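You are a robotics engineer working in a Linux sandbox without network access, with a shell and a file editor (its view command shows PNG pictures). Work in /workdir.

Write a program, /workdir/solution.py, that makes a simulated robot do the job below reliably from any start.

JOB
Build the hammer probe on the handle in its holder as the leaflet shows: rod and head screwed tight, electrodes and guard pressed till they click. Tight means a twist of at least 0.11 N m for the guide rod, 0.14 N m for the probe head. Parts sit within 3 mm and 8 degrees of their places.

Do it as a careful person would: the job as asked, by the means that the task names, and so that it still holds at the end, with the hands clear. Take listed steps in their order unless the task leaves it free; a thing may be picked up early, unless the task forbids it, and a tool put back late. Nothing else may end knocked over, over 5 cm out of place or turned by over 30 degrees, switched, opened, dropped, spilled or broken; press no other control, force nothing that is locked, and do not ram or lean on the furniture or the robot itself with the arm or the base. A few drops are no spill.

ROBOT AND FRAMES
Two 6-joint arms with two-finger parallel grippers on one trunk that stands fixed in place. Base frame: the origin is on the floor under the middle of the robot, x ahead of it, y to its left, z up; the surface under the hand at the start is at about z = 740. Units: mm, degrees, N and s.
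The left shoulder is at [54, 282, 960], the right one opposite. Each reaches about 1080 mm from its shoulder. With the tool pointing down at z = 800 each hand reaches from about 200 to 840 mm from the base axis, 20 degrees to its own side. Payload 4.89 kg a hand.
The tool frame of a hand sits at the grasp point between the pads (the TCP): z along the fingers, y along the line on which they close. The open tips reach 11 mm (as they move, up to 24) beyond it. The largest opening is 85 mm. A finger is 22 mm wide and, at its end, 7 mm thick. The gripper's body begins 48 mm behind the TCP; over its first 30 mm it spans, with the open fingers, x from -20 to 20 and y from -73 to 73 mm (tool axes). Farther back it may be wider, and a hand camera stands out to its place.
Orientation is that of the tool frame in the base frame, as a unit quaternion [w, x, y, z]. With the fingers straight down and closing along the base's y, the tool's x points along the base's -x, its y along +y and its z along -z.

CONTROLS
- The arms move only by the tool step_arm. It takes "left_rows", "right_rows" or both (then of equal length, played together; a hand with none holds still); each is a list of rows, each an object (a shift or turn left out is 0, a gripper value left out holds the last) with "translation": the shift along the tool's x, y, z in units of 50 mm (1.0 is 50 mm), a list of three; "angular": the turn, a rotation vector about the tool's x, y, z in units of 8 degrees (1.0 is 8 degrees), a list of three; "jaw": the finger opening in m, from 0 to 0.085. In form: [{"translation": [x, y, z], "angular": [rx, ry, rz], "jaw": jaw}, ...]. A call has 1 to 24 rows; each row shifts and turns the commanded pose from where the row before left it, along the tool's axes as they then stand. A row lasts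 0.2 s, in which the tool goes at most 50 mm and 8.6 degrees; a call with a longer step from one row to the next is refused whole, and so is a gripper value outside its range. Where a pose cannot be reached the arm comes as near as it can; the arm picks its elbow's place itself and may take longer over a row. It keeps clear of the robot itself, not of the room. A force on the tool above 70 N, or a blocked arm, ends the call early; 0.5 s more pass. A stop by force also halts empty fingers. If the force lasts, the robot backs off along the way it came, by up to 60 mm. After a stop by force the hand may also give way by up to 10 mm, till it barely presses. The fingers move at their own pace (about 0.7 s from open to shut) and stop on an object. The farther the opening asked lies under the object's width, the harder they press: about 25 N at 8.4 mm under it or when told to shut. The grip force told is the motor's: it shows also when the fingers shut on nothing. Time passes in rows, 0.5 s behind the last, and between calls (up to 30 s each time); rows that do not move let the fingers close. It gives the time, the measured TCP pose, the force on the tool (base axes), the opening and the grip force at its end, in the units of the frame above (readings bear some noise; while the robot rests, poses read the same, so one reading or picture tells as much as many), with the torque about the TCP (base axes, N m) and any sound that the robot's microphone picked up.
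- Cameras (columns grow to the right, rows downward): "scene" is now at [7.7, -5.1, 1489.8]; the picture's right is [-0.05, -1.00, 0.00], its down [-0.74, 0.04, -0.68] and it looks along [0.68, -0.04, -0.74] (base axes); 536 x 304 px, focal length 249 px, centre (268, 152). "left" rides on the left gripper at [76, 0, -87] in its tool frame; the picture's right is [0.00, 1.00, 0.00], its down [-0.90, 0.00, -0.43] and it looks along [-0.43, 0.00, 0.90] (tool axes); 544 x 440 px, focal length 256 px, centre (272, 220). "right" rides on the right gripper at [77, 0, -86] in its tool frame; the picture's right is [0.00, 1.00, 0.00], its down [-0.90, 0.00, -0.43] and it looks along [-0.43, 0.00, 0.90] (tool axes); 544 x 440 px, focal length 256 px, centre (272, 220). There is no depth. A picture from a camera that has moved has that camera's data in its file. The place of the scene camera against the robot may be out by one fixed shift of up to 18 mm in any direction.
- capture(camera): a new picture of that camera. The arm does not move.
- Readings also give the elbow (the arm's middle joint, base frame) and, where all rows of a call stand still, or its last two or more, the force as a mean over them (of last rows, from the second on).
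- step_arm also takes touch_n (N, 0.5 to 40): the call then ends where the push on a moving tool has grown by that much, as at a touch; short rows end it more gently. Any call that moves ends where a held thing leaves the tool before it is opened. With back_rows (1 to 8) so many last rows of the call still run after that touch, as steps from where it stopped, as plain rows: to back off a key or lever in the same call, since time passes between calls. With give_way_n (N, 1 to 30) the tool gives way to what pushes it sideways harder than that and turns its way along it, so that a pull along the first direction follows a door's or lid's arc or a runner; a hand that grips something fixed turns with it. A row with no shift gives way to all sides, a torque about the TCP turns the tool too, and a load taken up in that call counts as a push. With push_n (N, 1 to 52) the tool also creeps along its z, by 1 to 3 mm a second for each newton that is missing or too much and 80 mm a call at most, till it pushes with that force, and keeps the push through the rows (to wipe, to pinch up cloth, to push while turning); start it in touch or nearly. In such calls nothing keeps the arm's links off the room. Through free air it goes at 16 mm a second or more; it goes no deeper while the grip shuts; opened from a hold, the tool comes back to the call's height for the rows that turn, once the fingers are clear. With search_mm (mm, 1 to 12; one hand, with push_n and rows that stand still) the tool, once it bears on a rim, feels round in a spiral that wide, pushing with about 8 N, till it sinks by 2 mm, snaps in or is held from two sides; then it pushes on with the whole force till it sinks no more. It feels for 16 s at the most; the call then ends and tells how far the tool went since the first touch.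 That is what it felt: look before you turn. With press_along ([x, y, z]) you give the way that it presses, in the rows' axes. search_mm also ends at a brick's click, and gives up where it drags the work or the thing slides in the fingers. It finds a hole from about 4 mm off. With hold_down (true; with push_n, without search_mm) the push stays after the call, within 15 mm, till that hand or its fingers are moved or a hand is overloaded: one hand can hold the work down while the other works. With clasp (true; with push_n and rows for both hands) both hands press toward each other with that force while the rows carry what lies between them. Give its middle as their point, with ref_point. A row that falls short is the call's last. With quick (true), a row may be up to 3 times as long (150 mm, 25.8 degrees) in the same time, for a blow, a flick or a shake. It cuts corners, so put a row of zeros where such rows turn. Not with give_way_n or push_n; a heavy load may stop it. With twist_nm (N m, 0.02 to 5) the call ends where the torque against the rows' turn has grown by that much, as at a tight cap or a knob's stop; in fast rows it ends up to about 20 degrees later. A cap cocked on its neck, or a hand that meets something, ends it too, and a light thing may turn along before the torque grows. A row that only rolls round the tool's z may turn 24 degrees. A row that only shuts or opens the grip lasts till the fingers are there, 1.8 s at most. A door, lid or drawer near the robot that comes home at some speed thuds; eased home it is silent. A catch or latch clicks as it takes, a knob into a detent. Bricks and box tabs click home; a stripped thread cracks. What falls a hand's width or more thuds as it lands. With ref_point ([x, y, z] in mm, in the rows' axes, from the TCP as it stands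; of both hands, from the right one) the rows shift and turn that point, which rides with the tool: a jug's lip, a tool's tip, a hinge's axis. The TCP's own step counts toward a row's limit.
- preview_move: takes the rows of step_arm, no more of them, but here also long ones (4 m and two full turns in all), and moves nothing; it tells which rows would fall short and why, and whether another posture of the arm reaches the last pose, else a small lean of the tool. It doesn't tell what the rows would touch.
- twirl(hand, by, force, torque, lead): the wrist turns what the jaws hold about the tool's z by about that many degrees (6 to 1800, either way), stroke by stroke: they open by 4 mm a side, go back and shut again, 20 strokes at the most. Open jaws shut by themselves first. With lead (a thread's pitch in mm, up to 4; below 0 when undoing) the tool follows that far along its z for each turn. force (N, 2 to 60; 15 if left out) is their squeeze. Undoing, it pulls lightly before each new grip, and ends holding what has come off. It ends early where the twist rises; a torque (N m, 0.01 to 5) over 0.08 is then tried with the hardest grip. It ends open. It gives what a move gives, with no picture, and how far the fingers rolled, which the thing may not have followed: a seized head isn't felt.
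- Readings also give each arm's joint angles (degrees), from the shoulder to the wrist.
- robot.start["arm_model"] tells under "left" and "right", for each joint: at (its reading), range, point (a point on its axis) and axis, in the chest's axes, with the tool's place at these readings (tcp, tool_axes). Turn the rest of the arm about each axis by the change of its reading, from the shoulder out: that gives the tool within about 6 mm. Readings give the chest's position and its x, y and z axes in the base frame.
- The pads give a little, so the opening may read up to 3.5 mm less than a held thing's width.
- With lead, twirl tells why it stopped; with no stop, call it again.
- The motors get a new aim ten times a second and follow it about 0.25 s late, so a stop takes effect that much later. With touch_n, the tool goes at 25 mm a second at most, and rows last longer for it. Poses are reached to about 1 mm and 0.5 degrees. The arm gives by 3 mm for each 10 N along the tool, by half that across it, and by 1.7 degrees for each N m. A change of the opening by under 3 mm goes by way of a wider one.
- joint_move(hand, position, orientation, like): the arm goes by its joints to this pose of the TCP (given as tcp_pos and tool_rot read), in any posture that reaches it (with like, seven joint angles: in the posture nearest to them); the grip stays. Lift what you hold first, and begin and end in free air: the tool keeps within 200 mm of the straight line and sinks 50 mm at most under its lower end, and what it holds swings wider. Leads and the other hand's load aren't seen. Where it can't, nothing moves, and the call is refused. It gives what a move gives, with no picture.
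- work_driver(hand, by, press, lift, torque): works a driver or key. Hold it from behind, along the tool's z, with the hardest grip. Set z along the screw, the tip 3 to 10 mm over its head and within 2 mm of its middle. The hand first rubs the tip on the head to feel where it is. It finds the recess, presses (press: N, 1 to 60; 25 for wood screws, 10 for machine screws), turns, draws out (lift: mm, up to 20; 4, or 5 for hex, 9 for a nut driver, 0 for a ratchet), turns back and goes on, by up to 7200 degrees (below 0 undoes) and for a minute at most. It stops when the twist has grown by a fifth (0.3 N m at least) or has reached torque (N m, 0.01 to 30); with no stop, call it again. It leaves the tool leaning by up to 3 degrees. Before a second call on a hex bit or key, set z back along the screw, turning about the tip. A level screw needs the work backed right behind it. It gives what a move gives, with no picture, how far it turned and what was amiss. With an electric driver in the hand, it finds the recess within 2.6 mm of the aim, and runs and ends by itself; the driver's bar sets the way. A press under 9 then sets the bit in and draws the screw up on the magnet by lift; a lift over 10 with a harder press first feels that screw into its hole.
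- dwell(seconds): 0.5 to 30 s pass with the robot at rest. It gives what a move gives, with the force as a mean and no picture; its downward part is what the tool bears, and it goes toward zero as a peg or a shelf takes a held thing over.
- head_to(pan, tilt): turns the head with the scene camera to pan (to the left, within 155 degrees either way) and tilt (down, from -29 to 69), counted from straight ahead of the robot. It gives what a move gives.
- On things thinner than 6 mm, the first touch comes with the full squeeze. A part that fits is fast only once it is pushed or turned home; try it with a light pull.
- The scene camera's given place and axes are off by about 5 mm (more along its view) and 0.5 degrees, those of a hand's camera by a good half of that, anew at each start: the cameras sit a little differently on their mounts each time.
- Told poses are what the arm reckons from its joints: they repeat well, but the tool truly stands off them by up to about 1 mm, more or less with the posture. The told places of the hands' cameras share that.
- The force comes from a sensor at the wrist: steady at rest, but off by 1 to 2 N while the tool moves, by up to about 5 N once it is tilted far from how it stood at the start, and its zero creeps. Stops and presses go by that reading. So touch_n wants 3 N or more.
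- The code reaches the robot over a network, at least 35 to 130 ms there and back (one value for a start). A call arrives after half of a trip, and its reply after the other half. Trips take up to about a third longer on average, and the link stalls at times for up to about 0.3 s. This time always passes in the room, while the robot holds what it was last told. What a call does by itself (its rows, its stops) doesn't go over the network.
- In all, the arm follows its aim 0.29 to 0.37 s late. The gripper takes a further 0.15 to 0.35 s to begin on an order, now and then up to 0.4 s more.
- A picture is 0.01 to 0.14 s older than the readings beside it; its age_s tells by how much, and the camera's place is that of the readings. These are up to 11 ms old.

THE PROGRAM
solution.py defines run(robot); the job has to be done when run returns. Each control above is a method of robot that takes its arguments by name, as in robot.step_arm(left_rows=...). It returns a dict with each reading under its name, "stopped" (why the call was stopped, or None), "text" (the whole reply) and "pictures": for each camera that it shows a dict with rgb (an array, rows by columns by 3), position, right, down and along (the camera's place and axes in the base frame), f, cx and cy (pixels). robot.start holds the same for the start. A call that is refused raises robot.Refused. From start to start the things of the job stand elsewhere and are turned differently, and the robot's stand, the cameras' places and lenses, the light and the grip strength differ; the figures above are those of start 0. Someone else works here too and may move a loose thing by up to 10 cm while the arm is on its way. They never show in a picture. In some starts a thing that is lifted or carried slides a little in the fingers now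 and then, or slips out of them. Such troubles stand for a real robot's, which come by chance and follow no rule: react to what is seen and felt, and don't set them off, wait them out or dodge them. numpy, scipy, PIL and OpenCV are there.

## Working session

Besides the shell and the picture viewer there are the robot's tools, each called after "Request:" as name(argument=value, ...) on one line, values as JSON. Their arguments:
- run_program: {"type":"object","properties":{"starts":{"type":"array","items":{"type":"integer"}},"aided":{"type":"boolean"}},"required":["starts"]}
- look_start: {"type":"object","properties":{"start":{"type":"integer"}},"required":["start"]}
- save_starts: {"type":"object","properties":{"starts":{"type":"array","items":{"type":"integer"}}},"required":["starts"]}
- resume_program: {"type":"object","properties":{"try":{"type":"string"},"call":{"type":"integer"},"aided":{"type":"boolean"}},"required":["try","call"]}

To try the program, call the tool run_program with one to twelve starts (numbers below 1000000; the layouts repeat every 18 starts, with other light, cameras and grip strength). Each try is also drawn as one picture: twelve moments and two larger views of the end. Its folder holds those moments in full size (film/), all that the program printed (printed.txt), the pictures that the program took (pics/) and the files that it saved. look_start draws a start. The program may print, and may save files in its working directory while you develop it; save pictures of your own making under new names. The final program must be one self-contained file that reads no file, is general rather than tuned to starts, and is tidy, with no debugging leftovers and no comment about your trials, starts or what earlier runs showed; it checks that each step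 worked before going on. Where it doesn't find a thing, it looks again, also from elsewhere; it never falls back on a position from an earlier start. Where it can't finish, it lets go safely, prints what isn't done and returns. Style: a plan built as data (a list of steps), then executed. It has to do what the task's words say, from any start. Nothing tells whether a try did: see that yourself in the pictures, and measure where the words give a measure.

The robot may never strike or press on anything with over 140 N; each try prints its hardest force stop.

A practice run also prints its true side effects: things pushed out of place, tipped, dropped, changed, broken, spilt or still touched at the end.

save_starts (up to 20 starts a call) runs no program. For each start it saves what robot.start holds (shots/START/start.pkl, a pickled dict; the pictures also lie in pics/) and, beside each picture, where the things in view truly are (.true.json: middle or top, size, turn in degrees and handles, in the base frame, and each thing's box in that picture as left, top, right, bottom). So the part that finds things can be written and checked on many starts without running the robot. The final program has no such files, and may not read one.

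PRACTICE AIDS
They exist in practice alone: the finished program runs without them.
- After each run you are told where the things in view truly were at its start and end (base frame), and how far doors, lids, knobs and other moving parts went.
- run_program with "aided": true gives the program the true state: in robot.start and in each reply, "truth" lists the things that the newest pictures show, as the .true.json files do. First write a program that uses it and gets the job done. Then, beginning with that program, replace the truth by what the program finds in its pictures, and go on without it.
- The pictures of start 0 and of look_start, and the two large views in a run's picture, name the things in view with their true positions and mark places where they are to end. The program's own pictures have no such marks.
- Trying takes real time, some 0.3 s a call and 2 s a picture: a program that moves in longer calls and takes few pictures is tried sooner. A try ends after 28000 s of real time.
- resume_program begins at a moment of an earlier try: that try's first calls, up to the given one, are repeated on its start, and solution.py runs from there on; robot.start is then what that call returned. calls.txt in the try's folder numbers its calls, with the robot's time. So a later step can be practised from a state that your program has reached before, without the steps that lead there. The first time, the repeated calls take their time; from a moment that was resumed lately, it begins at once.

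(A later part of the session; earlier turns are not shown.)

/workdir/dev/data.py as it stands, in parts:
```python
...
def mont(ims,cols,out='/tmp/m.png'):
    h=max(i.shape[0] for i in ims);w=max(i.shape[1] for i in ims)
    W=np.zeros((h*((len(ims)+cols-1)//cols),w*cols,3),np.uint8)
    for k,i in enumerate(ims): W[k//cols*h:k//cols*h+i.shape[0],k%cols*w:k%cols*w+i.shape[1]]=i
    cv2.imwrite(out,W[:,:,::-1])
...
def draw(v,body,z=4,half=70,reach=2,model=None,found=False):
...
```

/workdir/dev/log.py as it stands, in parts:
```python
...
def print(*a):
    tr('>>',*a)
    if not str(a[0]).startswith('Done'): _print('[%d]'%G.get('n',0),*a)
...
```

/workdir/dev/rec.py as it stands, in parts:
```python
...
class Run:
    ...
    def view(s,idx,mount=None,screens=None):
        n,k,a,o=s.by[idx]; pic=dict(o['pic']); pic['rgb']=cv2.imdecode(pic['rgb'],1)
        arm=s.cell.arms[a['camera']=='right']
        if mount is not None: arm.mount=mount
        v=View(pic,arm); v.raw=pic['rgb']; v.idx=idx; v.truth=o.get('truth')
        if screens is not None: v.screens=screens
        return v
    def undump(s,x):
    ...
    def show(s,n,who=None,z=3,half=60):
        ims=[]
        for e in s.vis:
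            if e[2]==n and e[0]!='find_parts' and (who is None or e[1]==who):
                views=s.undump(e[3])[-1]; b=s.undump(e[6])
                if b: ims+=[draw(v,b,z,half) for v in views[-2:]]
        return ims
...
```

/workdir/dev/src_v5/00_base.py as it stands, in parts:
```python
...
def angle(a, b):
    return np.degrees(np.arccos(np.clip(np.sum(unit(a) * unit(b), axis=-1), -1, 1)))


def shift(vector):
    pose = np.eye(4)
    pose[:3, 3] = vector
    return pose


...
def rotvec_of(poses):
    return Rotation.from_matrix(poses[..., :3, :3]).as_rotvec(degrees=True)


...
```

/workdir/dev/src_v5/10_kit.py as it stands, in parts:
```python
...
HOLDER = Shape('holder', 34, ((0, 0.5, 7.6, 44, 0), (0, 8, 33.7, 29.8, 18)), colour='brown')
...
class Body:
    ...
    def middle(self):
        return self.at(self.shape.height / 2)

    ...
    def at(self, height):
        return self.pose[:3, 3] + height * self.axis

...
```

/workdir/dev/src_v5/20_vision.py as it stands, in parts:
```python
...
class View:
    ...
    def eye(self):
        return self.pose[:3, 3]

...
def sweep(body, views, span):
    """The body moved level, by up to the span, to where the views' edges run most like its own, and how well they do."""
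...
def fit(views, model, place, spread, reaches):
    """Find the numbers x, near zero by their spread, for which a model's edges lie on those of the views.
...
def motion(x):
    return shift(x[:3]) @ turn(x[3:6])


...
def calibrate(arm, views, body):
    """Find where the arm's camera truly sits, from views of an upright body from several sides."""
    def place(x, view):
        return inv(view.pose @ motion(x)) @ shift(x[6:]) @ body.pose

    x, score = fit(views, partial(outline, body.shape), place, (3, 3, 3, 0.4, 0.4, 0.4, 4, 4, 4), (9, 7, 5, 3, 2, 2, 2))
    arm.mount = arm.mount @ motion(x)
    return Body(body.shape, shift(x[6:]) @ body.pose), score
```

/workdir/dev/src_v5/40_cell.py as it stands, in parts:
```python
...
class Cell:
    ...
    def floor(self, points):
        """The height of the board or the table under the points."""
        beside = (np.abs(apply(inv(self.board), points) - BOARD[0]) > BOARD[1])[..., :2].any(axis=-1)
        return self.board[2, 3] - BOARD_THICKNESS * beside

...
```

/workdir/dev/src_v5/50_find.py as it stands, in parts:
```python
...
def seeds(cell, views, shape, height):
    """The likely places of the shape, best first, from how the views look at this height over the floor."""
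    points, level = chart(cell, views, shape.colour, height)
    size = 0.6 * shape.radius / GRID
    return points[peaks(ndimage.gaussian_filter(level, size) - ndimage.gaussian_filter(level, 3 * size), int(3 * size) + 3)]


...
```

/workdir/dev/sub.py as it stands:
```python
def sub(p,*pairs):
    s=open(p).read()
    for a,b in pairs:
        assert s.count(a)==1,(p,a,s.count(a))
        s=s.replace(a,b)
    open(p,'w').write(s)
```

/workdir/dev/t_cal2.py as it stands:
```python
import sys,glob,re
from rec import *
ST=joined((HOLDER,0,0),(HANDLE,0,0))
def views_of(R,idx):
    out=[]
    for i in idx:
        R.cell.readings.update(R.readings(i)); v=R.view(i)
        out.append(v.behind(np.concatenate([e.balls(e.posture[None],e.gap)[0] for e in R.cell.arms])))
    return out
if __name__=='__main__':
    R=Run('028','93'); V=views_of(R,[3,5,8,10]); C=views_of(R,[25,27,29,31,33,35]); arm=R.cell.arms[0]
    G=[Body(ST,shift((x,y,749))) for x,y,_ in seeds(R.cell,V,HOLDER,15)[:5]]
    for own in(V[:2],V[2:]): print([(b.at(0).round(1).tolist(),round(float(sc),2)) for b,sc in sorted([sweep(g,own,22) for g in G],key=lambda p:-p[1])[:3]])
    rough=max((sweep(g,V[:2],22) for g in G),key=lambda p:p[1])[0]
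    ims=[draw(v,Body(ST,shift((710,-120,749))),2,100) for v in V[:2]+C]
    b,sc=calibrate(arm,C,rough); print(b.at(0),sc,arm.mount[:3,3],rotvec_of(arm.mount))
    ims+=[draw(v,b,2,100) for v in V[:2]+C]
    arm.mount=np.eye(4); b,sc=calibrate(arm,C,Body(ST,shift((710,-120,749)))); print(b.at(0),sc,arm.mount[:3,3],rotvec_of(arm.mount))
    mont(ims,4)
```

View /tmp/m.png

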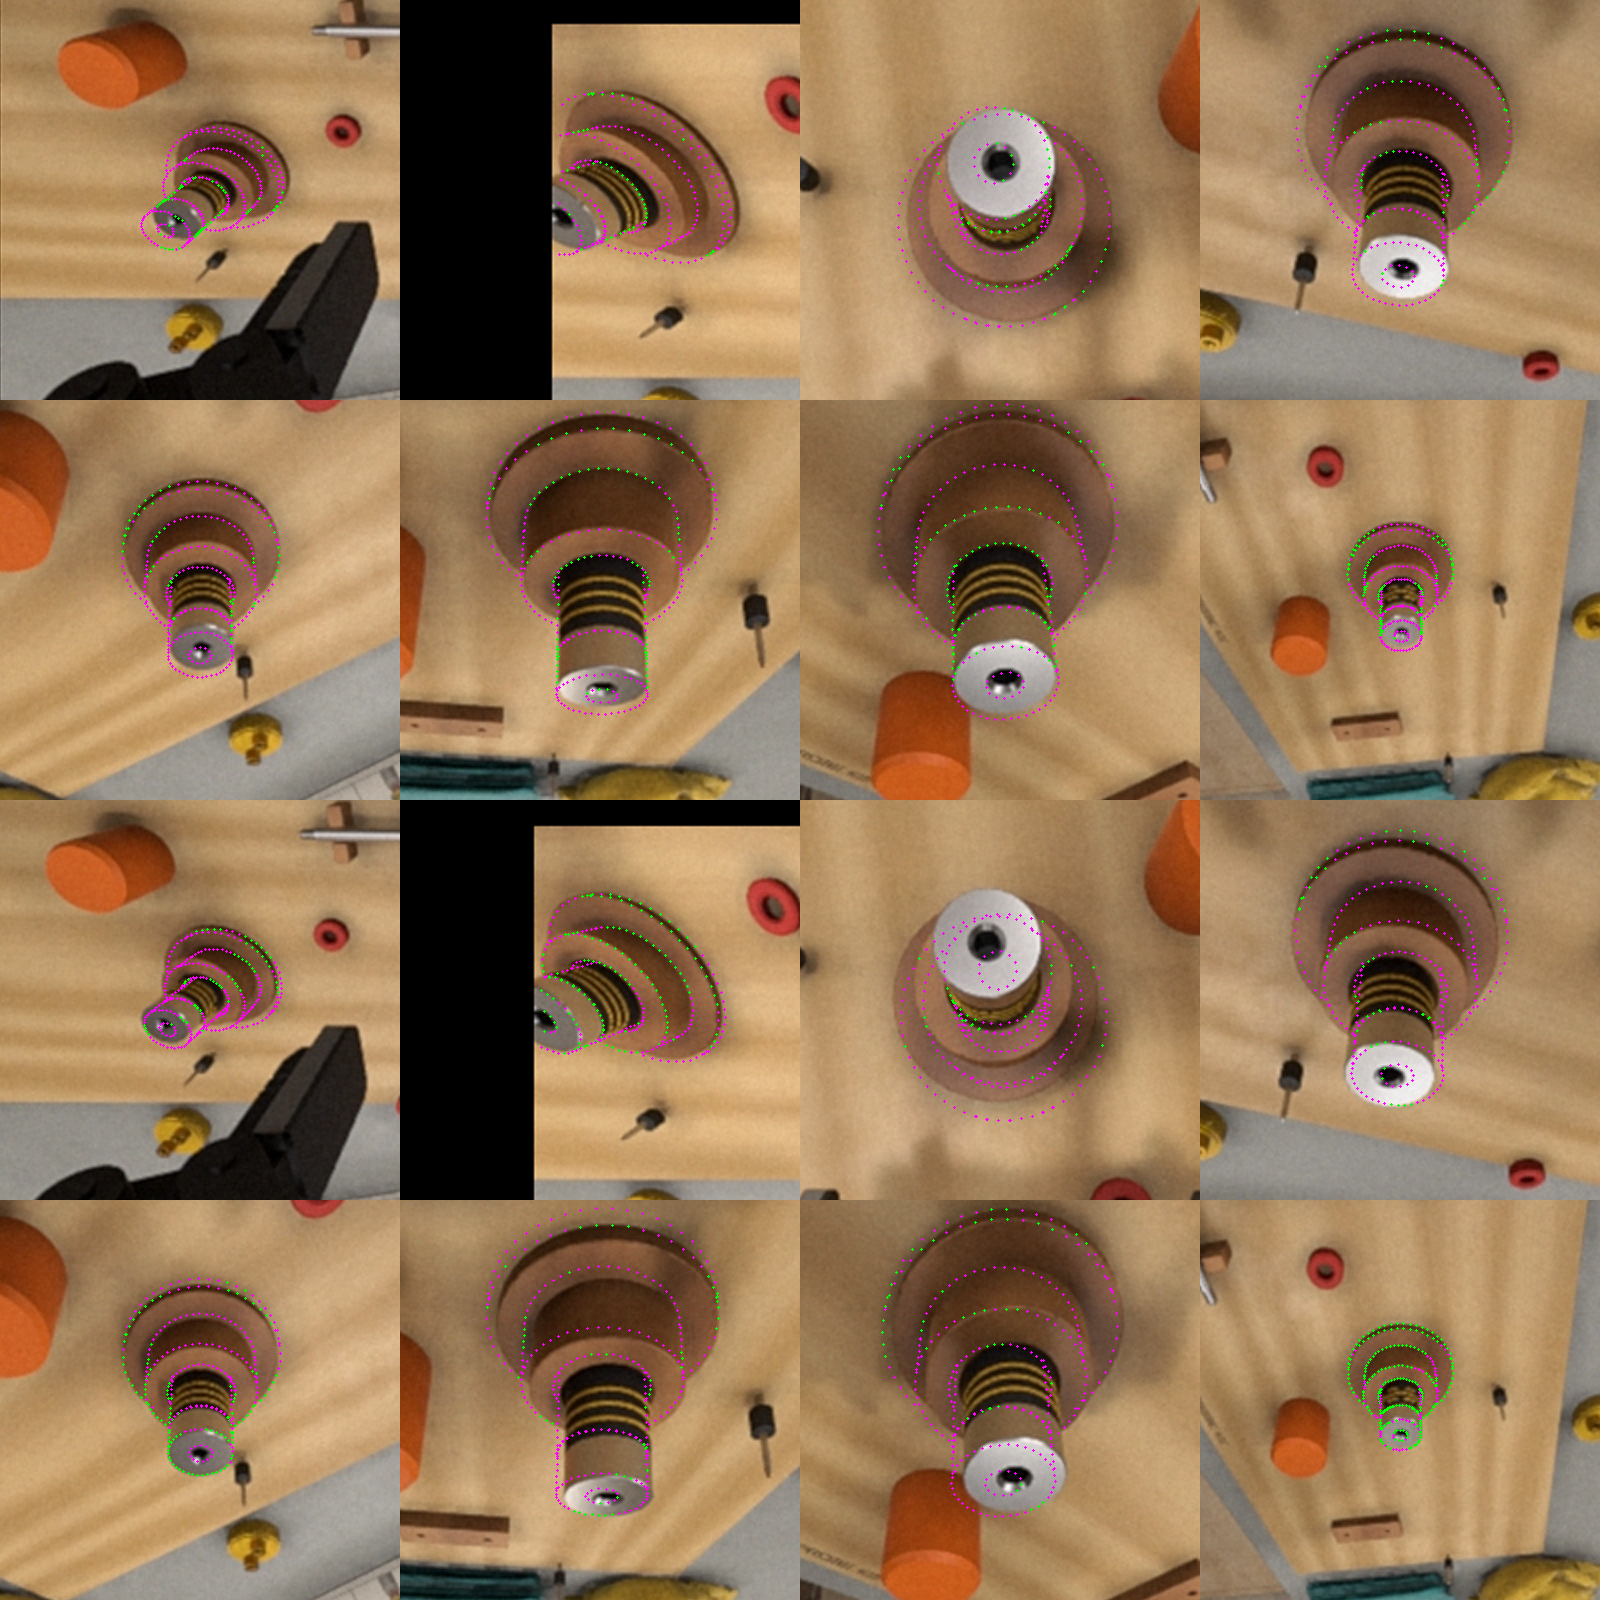

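```bash
cd /workdir && cat > /tmp/e.py <<'E'
from sub import sub
sub('/workdir/src/20_vision.py',('''    """Find where the arm's camera truly sits, from views of an upright body from several sides."""
    def place(x, view):
        return inv(view.pose @ motion(x)) @ shift(x[6:]) @ body.pose

    x, score = fit(views, partial(outline, body.shape), place, (3, 3, 3, 0.4, 0.4, 0.4, 4, 4, 4), (9, 7, 5, 3, 2, 2, 2))
    arm.mount = arm.mount @ motion(x)
    return Body(body.shape, shift(x[6:]) @ body.pose), score
''','''    """Find where the arm's camera truly sits, from views of an upright body from several sides.
    Gives the body in its place, and how well it fits."""
    def place(x, view):
        return inv(view.pose @ motion(x)) @ shift(x[6:]) @ start.pose

    fits = []
    for offset in 6 * np.array([0 * Z, Z, -Z, X, -X, Y, -Y]):
        arm.mount = shift(offset)
        start, _ = sweep(body, views, 16)
        x, score = fit(views, partial(outline, body.shape), place, (4, 4, 4, 0.4, 0.4, 0.4, 4, 4, 4), (9, 7, 5, 3, 2, 2, 2))
        fits.append((score, arm.mount @ motion(x), shift(x[6:]) @ start.pose))
    score, arm.mount, pose = max(fits, key=lambda each: each[0])
    return Body(body.shape, pose), score
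'''))
E
dev/py /tmp/e.py && python dev/build.py && cat > dev/t_cal3.py <<'E'
import sys,glob,re,time
from t_cal2 import *
from multiprocessing import Pool
_fit=sol.fit; L=[]
def fit2(*a):
    o=_fit(*a); L.append(o[1]); return o
sol.fit=fit2
def one(d):
    run,st=re.findall(r'(\d+)_start(\d+)',d)[0]; R=Run(run,st)
    caps=[r[0] for r in R.rec if r[1]=='capture'][:16]; rng=np.random.default_rng(int(st))
    V=views_of(R,caps[:4]); out='%s/%s'%(run,st); feet=[]
    old=R.states[sorted(R.states)[1]]['mounts'] if len(R.states)>1 else [np.eye(4)]*2
    for arm,own,idx,om in((R.cell.arms[1],V[2:],caps[4:10],old[1]),(R.cell.arms[0],V[:2],caps[10:],old[0])):
        C=views_of(R,idx); extra=motion(rng.normal(0,1,6)*(3,3,3,.3,.3,.3)*float(sys.argv[1]))
        for v in own+C: v.told=v.told@extra
        G=[Body(ST,shift((x,y,749))) for x,y,_ in seeds(R.cell,V,HOLDER,15)[:5]]
        rough,s0=max((sweep(g,own,22) for g in G),key=lambda p:p[1]); L.clear(); t=time.process_time()
        b,sc=calibrate(arm,C,rough); feet.append(b.at(0)); dm=inv(om)@extra@arm.mount
        out+=' | %s r%.2f %.2f n%d m%s d%.1f/%.2f %.1fs'%(arm.name[0],s0,sc,sum(s>sc-0.03 for s in L),(extra@arm.mount)[:3,3].round(1),norm(dm[:3,3]),norm(rotvec_of(dm)),time.process_time()-t)
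    return out+' feet %.1f z %.1f'%(norm(feet[0]-feet[1]),np.mean(feet,0)[2])
with Pool(2) as p:
    for o in p.imap(one,sorted(sum((glob.glob('/workdir/runs/%s_start*'%r) for r in sys.argv[2:]),[]))): print(o,flush=True)
E
time dev/py dev/t_cal3.py 0 026 027 028
```

```text
026/62 | r r0.62 0.54 n6 m[ 0.8 -1.6  0.2] d0.1/0.02 1.7s | l r0.47 0.66 n5 m[-0.3  2.8 -2.7] d0.0/0.00 1.6s feet 1.7 z 748.9
026/63 | r r0.56 0.47 n7 m[-0.4  0.4 -0.3] d0.1/0.03 1.3s | l r0.54 0.65 n5 m[-0.2 -2.1  0. ] d0.0/0.01 1.7s feet 1.2 z 749.0
026/64 | r r0.56 0.51 n4 m[1.4 2.6 6.7] d0.1/0.03 1.5s | l r0.50 0.49 n7 m[-0.4 -0.8 -0. ] d0.1/0.02 1.5s feet 1.4 z 749.0
026/65 | r r0.54 0.48 n5 m[-2.5 -0.5 -1.5] d0.0/0.01 1.5s | l r0.55 0.60 n5 m[-0.2 -3.7  2.4] d0.0/0.01 1.7s feet 1.1 z 749.2
026/66 | r r0.57 0.53 n6 m[-1.   0.4 -0.5] d0.1/0.02 1.6s | l r0.48 0.50 n5 m[-3.4  0.4  1.4] d0.0/0.01 1.7s feet 1.1 z 749.5
026/67 | r r0.55 0.59 n7 m[ 0.3  2.8 -4.1] d0.2/0.03 1.6s | l r0.47 0.59 n6 m[-1.4  0.5 -4. ] d0.1/0.03 1.6s feet 1.7 z 749.3
026/68 | r r0.53 0.61 n6 m[ 0.4  1.4 -2.7] d0.0/0.00 1.7s | l r0.55 0.54 n7 m[-1.3  0.7  0.9] d0.1/0.04 1.7s feet 0.7 z 748.8
026/69 | r r0.59 0.53 n7 m[ 0.3 -1.6  3.9] d0.1/0.04 1.6s | l r0.57 0.56 n5 m[ 0.6 -1.1 -2.4] d0.0/0.01 1.7s feet 0.9 z 748.6
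027/70 | r r0.56 0.55 n6 m[ 0.4  0.4 -1.5] d0.1/0.02 1.6s | l r0.37 0.63 n7 m[ 1.2  1.4 -6.6] d0.1/0.01 1.7s feet 1.0 z 749.1
027/71 | r r0.54 0.58 n5 m[ 1.  -0.4 -3.4] d0.0/0.01 1.7s | l r0.41 0.50 n6 m[ 2.7  2.6 -2.3] d0.0/0.01 1.6s feet 1.6 z 748.7
027/72 | r r0.59 0.59 n6 m[0.6 1.3 1.3] d0.0/0.01 1.6s | l r0.57 0.59 n6 m[ 0.3 -1.   0.7] d0.0/0.01 1.7s feet 1.5 z 748.8
027/73 | r r0.58 0.61 n5 m[ 3.  -1.4  0.1] d0.1/0.01 1.5s | l r0.57 0.65 n3 m[ 0.4 -2.8 -5.3] d0.0/0.00 1.6s feet 0.4 z 749.4
027/74 | r r0.54 0.46 n5 m[ 1.4  0.5 -6.6] d0.1/0.01 1.7s | l r0.50 0.48 n5 m[ 0.2  3.2 -0.5] d0.1/0.02 1.8s feet 0.8 z 749.2
027/75 | r r0.57 0.63 n4 m[ 0.9 -2.4 -8.4] d0.1/0.02 1.4s | l r0.60 0.58 n4 m[-3.7  0.8  1.4] d0.0/0.01 1.4s feet 1.9 z 749.2
027/76 | r r0.62 0.57 n5 m[-0.   1.3  2.8] d0.0/0.00 1.5s | l r0.53 0.63 n6 m[-1.8 -0.7 -3.1] d0.1/0.01 1.6s feet 0.2 z 749.0
027/77 | r r0.57 0.63 n5 m[2.7 0.5 2.5] d0.0/0.01 1.5s | l r0.58 0.62 n5 m[1.9 1.4 2.4] d0.1/0.00 1.7s feet 1.5 z 749.1
027/78 | r r0.56 0.57 n7 m[ 0.7  0.1 -1.5] d0.1/0.02 1.7s | l r0.41 0.55 n5 m[-1.2 -0.1 -8.2] d0.1/0.02 1.7s feet 0.6 z 749.0
027/79 | r r0.58 0.56 n7 m[0.2 0.1 0.3] d0.1/0.03 1.6s | l r0.50 0.65 n6 m[ 0.3 -1.7 -5.6] d0.1/0.02 1.8s feet 1.9 z 749.3
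027/80 | r r0.57 0.57 n4 m[-2.8  2.9  1.5] d0.1/0.02 1.7s | l r0.55 0.62 n6 m[ 0.8 -0.8 -0.6] d0.1/0.01 1.7s feet 1.7 z 749.0
027/81 | r r0.58 0.48 n5 m[-3.  -0.1 -2. ] d0.1/0.02 1.7s | l r0.56 0.56 n6 m[ 2.1 -1.8  1.1] d0.1/0.02 1.5s feet 1.2 z 749.2
028/82 | r r0.59 0.60 n7 m[2.4 1.7 1.3] d0.1/0.02 1.6s | l r0.52 0.62 n5 m[-1.7 -1.2 -0.8] d0.0/0.01 1.8s feet 1.6 z 748.8
028/83 | r r0.59 0.58 n6 m[-0.6  3.4  0. ] d0.1/0.03 1.7s | l r0.52 0.60 n5 m[-2.2 -0.   1. ] d0.0/0.00 1.7s feet 2.0 z 750.0
028/84 | r r0.60 0.54 n7 m[ 1.   0.9 -1.2] d0.1/0.01 1.8s | l r0.50 0.53 n5 m[-1.1  2.7 -0.7] d0.0/0.01 1.7s feet 1.1 z 749.4
028/85 | r r0.54 0.54 n7 m[ 0.3 -0.7  1.4] d0.0/0.01 1.7s | l r0.44 0.57 n7 m[ 0.8 -0.5  3.2] d0.0/0.01 1.7s feet 0.9 z 749.1
028/86 | r r0.55 0.57 n6 m[-0.3  0.5 -3. ] d0.1/0.01 1.7s | l r0.60 0.59 n7 m[ 0.7 -0.5  0.3] d0.0/0.01 1.7s feet 1.3 z 748.8
028/87 | r r0.61 0.57 n5 m[-3.4  2.7 -0.5] d0.1/0.01 1.7s | l r0.57 0.63 n4 m[ 1.1 -2.3 -1.4] d0.0/0.01 1.7s feet 0.4 z 748.9
028/88 | r r0.56 0.58 n3 m[-0.1  2.   4. ] d0.1/0.02 1.7s | l r0.49 0.62 n5 m[-2.1 -0.5 -4.9] d0.0/0.00 1.8s feet 1.3 z 749.3
028/89 | r r0.58 0.63 n4 m[-2.   0.9 -2.7] d0.1/0.03 1.8s | l r0.47 0.56 n3 m[1.7 2.  6.8] d0.1/0.02 1.6s feet 0.5 z 749.2
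028/90 | r r0.55 0.55 n7 m[-1.4  1.1  0.9] d0.1/0.02 1.7s | l r0.46 0.57 n6 m[ 2.6 -3.1  4.2] d0.0/0.01 1.6s feet 1.3 z 749.6
028/91 | r r0.57 0.63 n5 m[-1.3 -2.9  1.8] d0.1/0.01 1.6s | l r0.53 0.58 n6 m[ 0.7 -0.2  3. ] d0.0/0.00 1.6s feet 0.6 z 749.0
028/92 | r r0.61 0.58 n6 m[ 2.1 -1.4  1.3] d0.0/0.01 1.7s | l r0.52 0.62 n4 m[-0.9 -3.2  1.5] d0.0/0.01 1.6s feet 1.2 z 749.1
028/93 | r r0.58 0.62 n6 m[ 0.8  0.1 -3.6] d0.1/0.02 1.7s | l r0.40 0.56 n5 m[-0.9  1.8 -6.4] d9.6/0.58 1.8s feet 1.8 z 748.9
real	1m11.813s
user	2m16.431s
sys	0m1.347s
```

```bash
cd /workdir && time dev/py dev/t_cal3.py 1.3 026 027 028 | awk '{print}' | sed 's/m\[[^]]*\]//g'
```

```text
026/62 | r r0.61 0.54 n3  d0.2/0.02 1.7s | l r0.49 0.66 n1  d0.1/0.01 1.7s feet 1.7 z 748.9
026/63 | r r0.42 0.46 n3  d0.2/0.09 1.7s | l r0.43 0.65 n1  d0.2/0.08 1.7s feet 1.3 z 749.0
026/64 | r r0.50 0.51 n3  d0.2/0.09 1.7s | l r0.54 0.49 n5  d0.1/0.13 1.7s feet 1.4 z 749.0
026/65 | r r0.50 0.48 n2  d0.2/0.09 1.4s | l r0.43 0.60 n5  d0.0/0.13 1.6s feet 1.1 z 749.2
026/66 | r r0.58 0.53 n6  d0.1/0.12 1.7s | l r0.53 0.50 n4  d0.1/0.03 1.8s feet 1.1 z 749.5
026/67 | r r0.56 0.59 n7  d0.1/0.05 1.7s | l r0.57 0.59 n6  d0.1/0.02 1.6s feet 1.6 z 749.3
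026/68 | r r0.53 0.61 n1  d0.1/0.03 1.7s | l r0.43 0.54 n6  d0.1/0.24 1.7s feet 0.7 z 748.8
026/69 | r r0.58 0.53 n3  d0.4/0.27 1.6s | l r0.55 0.56 n5  d0.0/0.07 1.7s feet 0.8 z 748.6
027/70 | r r0.45 0.55 n5  d0.3/0.26 1.6s | l r0.36 0.62 n5  d0.1/0.14 1.7s feet 0.9 z 749.1
027/71 | r r0.60 0.58 n5  d0.1/0.04 1.3s | l r0.43 0.50 n2  d0.1/0.05 1.3s feet 1.6 z 748.7
027/72 | r r0.56 0.59 n3  d0.2/0.06 1.7s | l r0.53 0.59 n4  d0.1/0.08 1.6s feet 1.5 z 748.9
027/73 | r r0.57 0.61 n2  d0.0/0.20 1.7s | l r0.56 0.65 n6  d0.1/0.10 1.7s feet 0.4 z 749.4
027/74 | r r0.51 0.46 n5  d0.2/0.06 1.8s | l r0.50 0.48 n6  d0.4/0.11 1.7s feet 0.8 z 749.1
027/75 | r r0.50 0.63 n3  d0.1/0.02 1.7s | l r0.54 0.58 n2  d0.0/0.13 1.8s feet 1.9 z 749.2
027/76 | r r0.58 0.57 n4  d0.3/0.24 1.7s | l r0.48 0.63 n1  d0.2/0.09 1.8s feet 0.2 z 749.0
027/77 | r r0.57 0.62 n5  d0.1/0.03 1.7s | l r0.41 0.62 n5  d0.1/0.19 1.4s feet 1.5 z 749.1
027/78 | r r0.54 0.57 n6  d0.1/0.08 1.7s | l r0.33 0.55 n1  d0.1/0.07 1.6s feet 0.6 z 749.0
027/79 | r r0.57 0.56 n5  d0.3/0.13 1.3s | l r0.49 0.65 n4  d0.1/0.07 1.7s feet 1.9 z 749.3
027/80 | r r0.50 0.56 n4  d0.4/0.43 1.7s | l r0.54 0.62 n5  d0.1/0.05 1.7s feet 1.6 z 749.0
027/81 | r r0.56 0.47 n4  d0.3/0.11 1.7s | l r0.56 0.56 n4  d0.1/0.10 1.6s feet 1.2 z 749.2
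028/82 | r r0.60 0.60 n4  d0.1/0.04 1.6s | l r0.44 0.62 n4  d0.1/0.14 1.5s feet 1.6 z 748.8
028/83 | r r0.57 0.58 n4  d0.1/0.18 1.7s | l r0.41 0.59 n5  d0.2/0.05 1.7s feet 2.0 z 750.0
028/84 | r r0.56 0.54 n2  d0.2/0.08 1.6s | l r0.50 0.53 n3  d0.1/0.05 1.7s feet 1.1 z 749.4
028/85 | r r0.51 0.54 n4  d0.2/0.07 1.7s | l r0.38 0.57 n6  d0.0/0.03 1.6s feet 0.9 z 749.1
028/86 | r r0.55 0.57 n4  d0.1/0.07 1.7s | l r0.50 0.59 n5  d0.1/0.02 1.8s feet 1.3 z 748.8
028/87 | r r0.50 0.57 n5  d0.2/0.07 1.7s | l r0.52 0.63 n2  d0.1/0.03 1.7s feet 0.4 z 748.9
028/88 | r r0.54 0.58 n1  d0.1/0.12 1.7s | l r0.43 0.62 n4  d0.2/0.06 1.6s feet 1.3 z 749.3
028/89 | r r0.50 0.63 n5  d0.1/0.05 1.7s | l r0.44 0.56 n5  d0.2/0.20 1.6s feet 0.5 z 749.2
028/90 | r r0.55 0.55 n2  d0.1/0.05 1.6s | l r0.45 0.57 n2  d0.1/0.15 1.6s feet 1.3 z 749.6
028/91 | r r0.45 0.63 n4  d0.2/0.09 1.5s | l r0.52 0.58 n5  d0.0/0.05 1.6s feet 0.7 z 749.1
028/92 | r r0.54 0.58 n1  d0.1/0.15 1.6s | l r0.51 0.62 n6  d0.1/0.15 1.8s feet 1.2 z 749.1
028/93 | r r0.46 0.62 n5  d0.1/0.11 1.6s | l r0.36 0.56 n7  d9.6/0.60 1.8s feet 1.8 z 748.9
real	1m11.763s
user	2m17.158s
sys	0m1.911s
```

```bash
cd /workdir && grep -v '^[0-9]* [0-9]*    [lr] ' runs/028_start85/trace.txt | awk '$1>=290 && $1<=700' | grep -v 'found [ge]\|sight_load\|twist' | cut -c1-150 | head -120
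```

```text
293 504 refine sight_probe probe [291, 293] score 0.49 moved [0.1, -0.3, 0.0] 0.4 
293 504 refine examine buffer [291, 293] merit 0.41 
293 504 >> Done: slide the second buffer onto the rod
293 504 ===== screw the probe head onto the rod
293 504 inspect 
298 512 best_fit probe head [296, 298] merit 0.00 None
298 512 >> Setback (screw the probe head onto the rod): the probe head is not where it was
298 512 stand_back 
299 517 ===== screw the probe head onto the rod
299 517 examine 
303 522 refine sight_probe probe [301, 303] score 0.52 moved [0.2, 0.1, -0.0] 0.1 
303 522 refine examine probe head [301, 303] merit 0.00 None
303 522 survey 
313 539 found probe head [501.9, 45.0, 757.0] 
313 539 missing []
313 539 inspect 
318 549 best_fit probe head [316, 318] merit 0.00 None
318 549 >> Setback (screw the probe head onto the rod): the probe head is not where it was
318 549 stand_back 
319 554 ===== screw the probe head onto the rod
319 554 examine 
323 559 refine sight_probe probe [321, 323] score 0.53 moved [0.1, 0.2, -0.1] 0.0 
323 559 refine examine probe head [321, 323] merit 0.00 None
323 559 survey 
333 576 missing ['probe head']
343 596 missing ['probe head']
353 618 missing ['probe head']
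353 618 >> Setback (screw the probe head onto the rod): the probe head is nowhere to be seen
353 618 stand_back 
354 628 ===== screw the probe head onto the rod
354 628 examine 
358 634 refine sight_probe probe [356, 358] score 0.53 moved [0.0, -0.1, -0.1] 0.1 
358 634 refine examine probe head [356, 358] merit 0.00 None
358 634 survey 
368 652 missing ['probe head']
378 677 found probe head [501.5, 42.1, 758.5] 
378 677 missing []
378 677 inspect 
383 689 best_fit probe head [381, 383] merit 0.00 None
383 689 >> Setback (screw the probe head onto the rod): the probe head is not where it was
383 689 stand_back 
384 693 ===== screw the probe head onto the rod
384 693 examine 
388 699 refine sight_probe probe [386, 388] score 0.54 moved [-0.0, -0.1, 0.1] 0.1 
388 699 refine examine probe head [386, 388] merit 0.00 None
388 699 survey 
398 717 missing ['probe head']
408 742 missing ['probe head']
418 768 missing ['probe head']
418 768 >> Setback (screw the probe head onto the rod): the probe head is nowhere to be seen
418 768 stand_back 
419 780 ===== screw the probe head onto the rod
419 780 examine 
423 786 refine sight_probe probe [421, 423] score 0.53 moved [0.0, -0.1, -0.2] 0.1 
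423 786 refine examine probe head [421, 423] merit 0.00 None
423 786 survey 
433 804 missing ['probe head']
443 826 found probe head [500.8, 42.6, 756.7] 
443 826 missing []
443 826 inspect 
448 837 best_fit probe head [446, 448] merit 0.00 None
448 837 >> Setback (screw the probe head onto the rod): the probe head is not where it was
448 837 stand_back 
449 842 ===== screw the probe head onto the rod
449 842 examine 
453 847 refine sight_probe probe [451, 453] score 0.52 moved [0.1, -0.0, 0.0] 0.0 
453 847 refine examine probe head [451, 453] merit 0.00 None
453 847 survey 
463 864 missing ['probe head']
473 890 found probe head [503.3, 38.7, 750.9] 
473 890 missing []
473 890 inspect 
478 908 best_fit probe head [476, 478] merit 0.29 
478 908 take ('left', 'probe head', 7, 180, np.int64(0), 9)
481 915 refine confirm probe head [481] score 0.26 moved [-0.5, -0.1, -0.5] 1.3 
481 915 refine confirm probe head [476, 478, 481] score 0.34 moved [0.1, -0.2, -0.2] 1.0 
484 919 refine confirm probe head [484] score 0.20 moved [-1.1, -1.3, -1.2] 3.0 
484 919 refine confirm probe head [476, 478, 481, 484] score 0.29 moved [0.1, -0.1, -0.2] 0.9 
487 924 hand_over 
493 938 take ('right', 'probe head', 7, 0, 0, 9)
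495 940 refine confirm probe head [495] score 0.30 moved [0.1, 0.4, -0.1] 2.6 
495 940 refine confirm probe head [492, 493, 495] score 0.29 moved [-0.2, -0.2, 0.0] 3.5 
498 944 refine confirm probe head [498] score 0.18 moved [0.7, 0.8, -1.0] 3.0 
498 944 refine confirm probe head [492, 493, 495, 498] score 0.26 moved [-0.1, 0.0, -0.1] 1.3 
499 946 let_go 
505 965 hold_handle 
513 977 refine sight_probe probe [512, 513] score 0.34 moved [-0.4, -0.5, -0.1] 0.4 
516 979 refine sight_probe probe [515, 516] score 0.35 moved [-0.1, 0.0, 0.0] 0.1 
522 986 refine sight_probe probe [521, 522] score 0.34 moved [0.1, -0.1, 0.0] 0.1 
525 987 refine sight_probe probe [524, 525] score 0.34 moved [0.0, -0.0, -0.0] 0.0 
531 994 refine sight_probe probe [530, 531] score 0.35 moved [-0.0, -0.0, -0.0] 0.1 
534 996 refine sight_probe probe [533, 534] score 0.35 moved [0.0, 0.1, -0.0] 0.1 
540 1003 refine sight_probe probe [539, 540] score 0.33 moved [0.0, 0.1, 0.1] 0.1 
543 1005 refine sight_probe probe [542, 543] score 0.34 moved [0.1, -0.0, -0.0] 0.1 
549 1012 refine sight_probe probe [548, 549] score 0.34 moved [-0.0, 0.0, 0.1] 0.2 
552 1014 refine sight_probe probe [551, 552] score 0.36 moved [-0.0, -0.1, 0.0] 0.1 
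558 1021 refine sight_probe probe [557, 558] score 0.33 moved [0.0, -0.2, 0.0] 0.2 
561 1023 refine sight_probe probe [560, 561] score 0.35 moved [-0.0, 0.0, -0.0] 0.0 
564 1029 >> Setback (screw the probe head onto the rod): the probe head does not go on
564 1029 stand_back 
566 1032 let_go 
569 1039 ===== screw the probe head onto the rod
570 1040 hold_handle 
577 1051 refine sight_probe probe [576, 577] score 0.38 moved [-0.3, 0.1, -0.1] 0.4 
580 1053 refine sight_probe probe [579, 580] score 0.35 moved [0.0, 0.2, -0.0] 0.1 
586 1060 refine sight_probe probe [585, 586] score 0.37 moved [-0.1, 0.1, -0.0] 0.1 
589 1062 refine sight_probe probe [588, 589] score 0.37 moved [0.1, -0.2, 0.1] 0.1 
595 1069 refine sight_probe probe [594, 595] score 0.38 moved [0.0, 0.1, -0.0] 0.1 
598 1071 refine sight_probe probe [597, 598] score 0.38 moved [-0.0, 0.1, -0.0] 0.1 
604 1078 refine sight_probe probe [603, 604] score 0.38 moved [0.0, 0.1, 0.0] 0.1 
607 1080 refine sight_probe probe [606, 607] score 0.38 moved [0.0, -0.1, 0.0] 0.1 
613 1087 refine sight_probe probe [612, 613] score 0.37 moved [0.0, 0.1, -0.0] 0.2 
616 1089 refine sight_probe probe [615, 616] score 0.38 moved [-0.0, -0.0, 0.0] 0.1 
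622 1096 refine sight_probe probe [621, 622] score 0.38 moved [0.0, -0.1, 0.0] 0.1 
625 1098 refine sight_probe probe [624, 625] score 0.38 moved [0.1, -0.2, 0.1] 0.1 
628 1104 >> Setback (screw the probe head onto the rod): the probe head does not go on
628 1104 stand_back 
630 1106 let_go 
633 1114 set_down 
637 1121 let_go 
```

```bash
cd /workdir && cat > /tmp/r.py <<'E'
from rec import *
R=Run('028','85'); ims=[]
for n in (298,318,478):
    e=[e for e in R.vis if e[0]=='best_fit' and e[2]==n and e[1]=='inspect'][0]
    cell,part,views=R.undump(e[3]); b=R.undump(e[6]) or part
    print(n,part.middle.round(1),angle(part.axis,Z).round(),b.middle.round(1),angle(b.axis,Z).round(),b.lowest,cell.floor(b.middle))
    ims+=[draw(v,b,3,66) for v in views]
for n in (493,516,580):
    ims+=R.show(n,'sight_load',3,66)[:2]
mont(ims,4)
E
dev/py /tmp/r.py; grep -v 'sight_\|twist' runs/028_start85/trace.txt | awk '$1>=513 && $1<=532' | cut -c1-170; grep 'found probe' runs/028_start85/trace.txt | head -3;  grep -v '^[0-9]* [0-9]*    [lr] ' runs/028_start85/trace.txt | awk '$1>=637 && $1<=700' | grep -v 'found [ge]\|sight_load\|twist' | cut -c1-150 | head -20
```

```text
298 [501.7  39.5 761.9] 8.0 [501.7  39.5 761.9] 8.0 744.1944953949319 740.1211263744108
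318 [501.9  45.  757. ] 5.0 [501.9  45.  757. ] 5.0 740.5503603251522 740.1211263744108
478 [503.3  38.7 750.9] 162.0 [502.6  38.6 749.5] 174.0 734.155439241315 740.1211263744108
514 979    r 3   p [711.9, -20.0, 991.2] F [-1.6, -0.7, 0.3] Tz -0.02 oF [0.7, -0.3, -0.6] -0.05 gap 45.1 20.9 
517 981    r 5   p [712.3, -19.6, 984.1] F [-1.6, -0.5, 0.1] Tz -0.03 oF [0.4, -0.7, -0.2] -0.02 gap 45.1 21.2 
518 983    r 7 {'touch_n': 4}  p [712.5, -19.8, 977.2] F [-1.7, -0.5, 1.4] Tz -0.02 oF [0.7, -0.3, 0.1] 0.0 gap 45.1 20.7 stopped in row 6 (right hand): the force on the 
519 985    r 6   p [712.9, -19.8, 1007.8] F [-1.5, -0.4, -0.1] Tz 0.0 oF [0.1, -0.3, -0.4] 0.03 gap 45.1 20.7 
520 986    r 2   p [712.9, -18.6, 1007.8] F [-1.5, -0.4, 0.3] Tz -0.01 oF [0.4, -0.6, -0.3] 0.0 gap 45.1 20.5 
523 987    r 3   p [713.2, -20.1, 992.7] F [-1.3, -0.1, 0.3] Tz -0.02 oF [0.8, -0.5, -0.3] -0.02 gap 45.1 20.5 
526 990    r 5   p [713.0, -20.3, 983.8] F [-1.1, -0.4, 0.6] Tz -0.03 oF [0.8, -0.5, -0.3] -0.03 gap 45.1 21.0 
527 991    r 7 {'touch_n': 4}  p [712.6, -19.6, 977.4] F [-1.8, -0.3, 1.6] Tz -0.03 oF [0.9, -0.2, -0.4] -0.02 gap 45.1 20.7 stopped in row 6 (right hand): the force on t
528 993    r 6   p [712.4, -19.5, 1008.6] F [-1.3, -0.8, -0.2] Tz -0.01 oF [0.7, -0.5, -0.3] -0.01 gap 45.1 21.2 
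529 994    r 2   p [713.8, -19.5, 1008.3] F [-1.4, -0.4, -0.2] Tz -0.01 oF [0.8, -0.3, -0.2] -0.01 gap 45.1 21.2 
532 996    r 4   p [712.4, -19.5, 991.5] F [-1.5, -0.8, -0.1] Tz -0.02 oF [0.9, -0.2, -0.6] -0.02 gap 45.1 20.7 
35 51 found probe head [501.7, 39.5, 761.9] 
313 539 found probe head [501.9, 45.0, 757.0] 
378 677 found probe head [501.5, 42.1, 758.5] 
637 1121 let_go 
641 1131 ===== screw the probe head onto the rod
641 1131 examine 
645 1137 refine sight_probe probe [643, 645] score 0.53 moved [0.2, 0.6, -0.1] 0.5 
645 1137 refine examine probe head [643, 645] merit 0.00 None
645 1137 survey 
655 1157 found probe head [588.9, -19.7, 763.8] 
655 1157 missing []
655 1157 inspect 
659 1170 best_fit probe head [657, 659] merit 0.51 
659 1170 take ('right', 'probe head', 7, 180, np.int64(0), 9)
661 1179 refine confirm probe head [661] score 0.58 moved [-0.3, -0.3, -0.5] 0.3 
661 1179 refine confirm probe head [657, 659, 661] score 0.59 moved [-0.1, -0.0, 0.1] 0.3 
664 1183 refine confirm probe head [664] score 0.50 moved [-0.0, -0.2, 0.1] 0.7 
664 1183 refine confirm probe head [657, 659, 661, 664] score 0.57 moved [-0.0, -0.0, 0.2] 0.2 
667 1189 hand_over 
673 1202 take ('left', 'probe head', 7, 0, 0, 9)
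675 1203 refine confirm probe head [675] score 0.30 moved [-0.8, 0.6, -0.2] 1.8 
675 1203 refine confirm probe head [672, 673, 675] score 0.32 moved [-0.1, -0.1, -0.0] 0.8 
678 1207 refine confirm probe head [678] score 0.25 moved [-0.5, 0.3, 0.0] 1.5 
```

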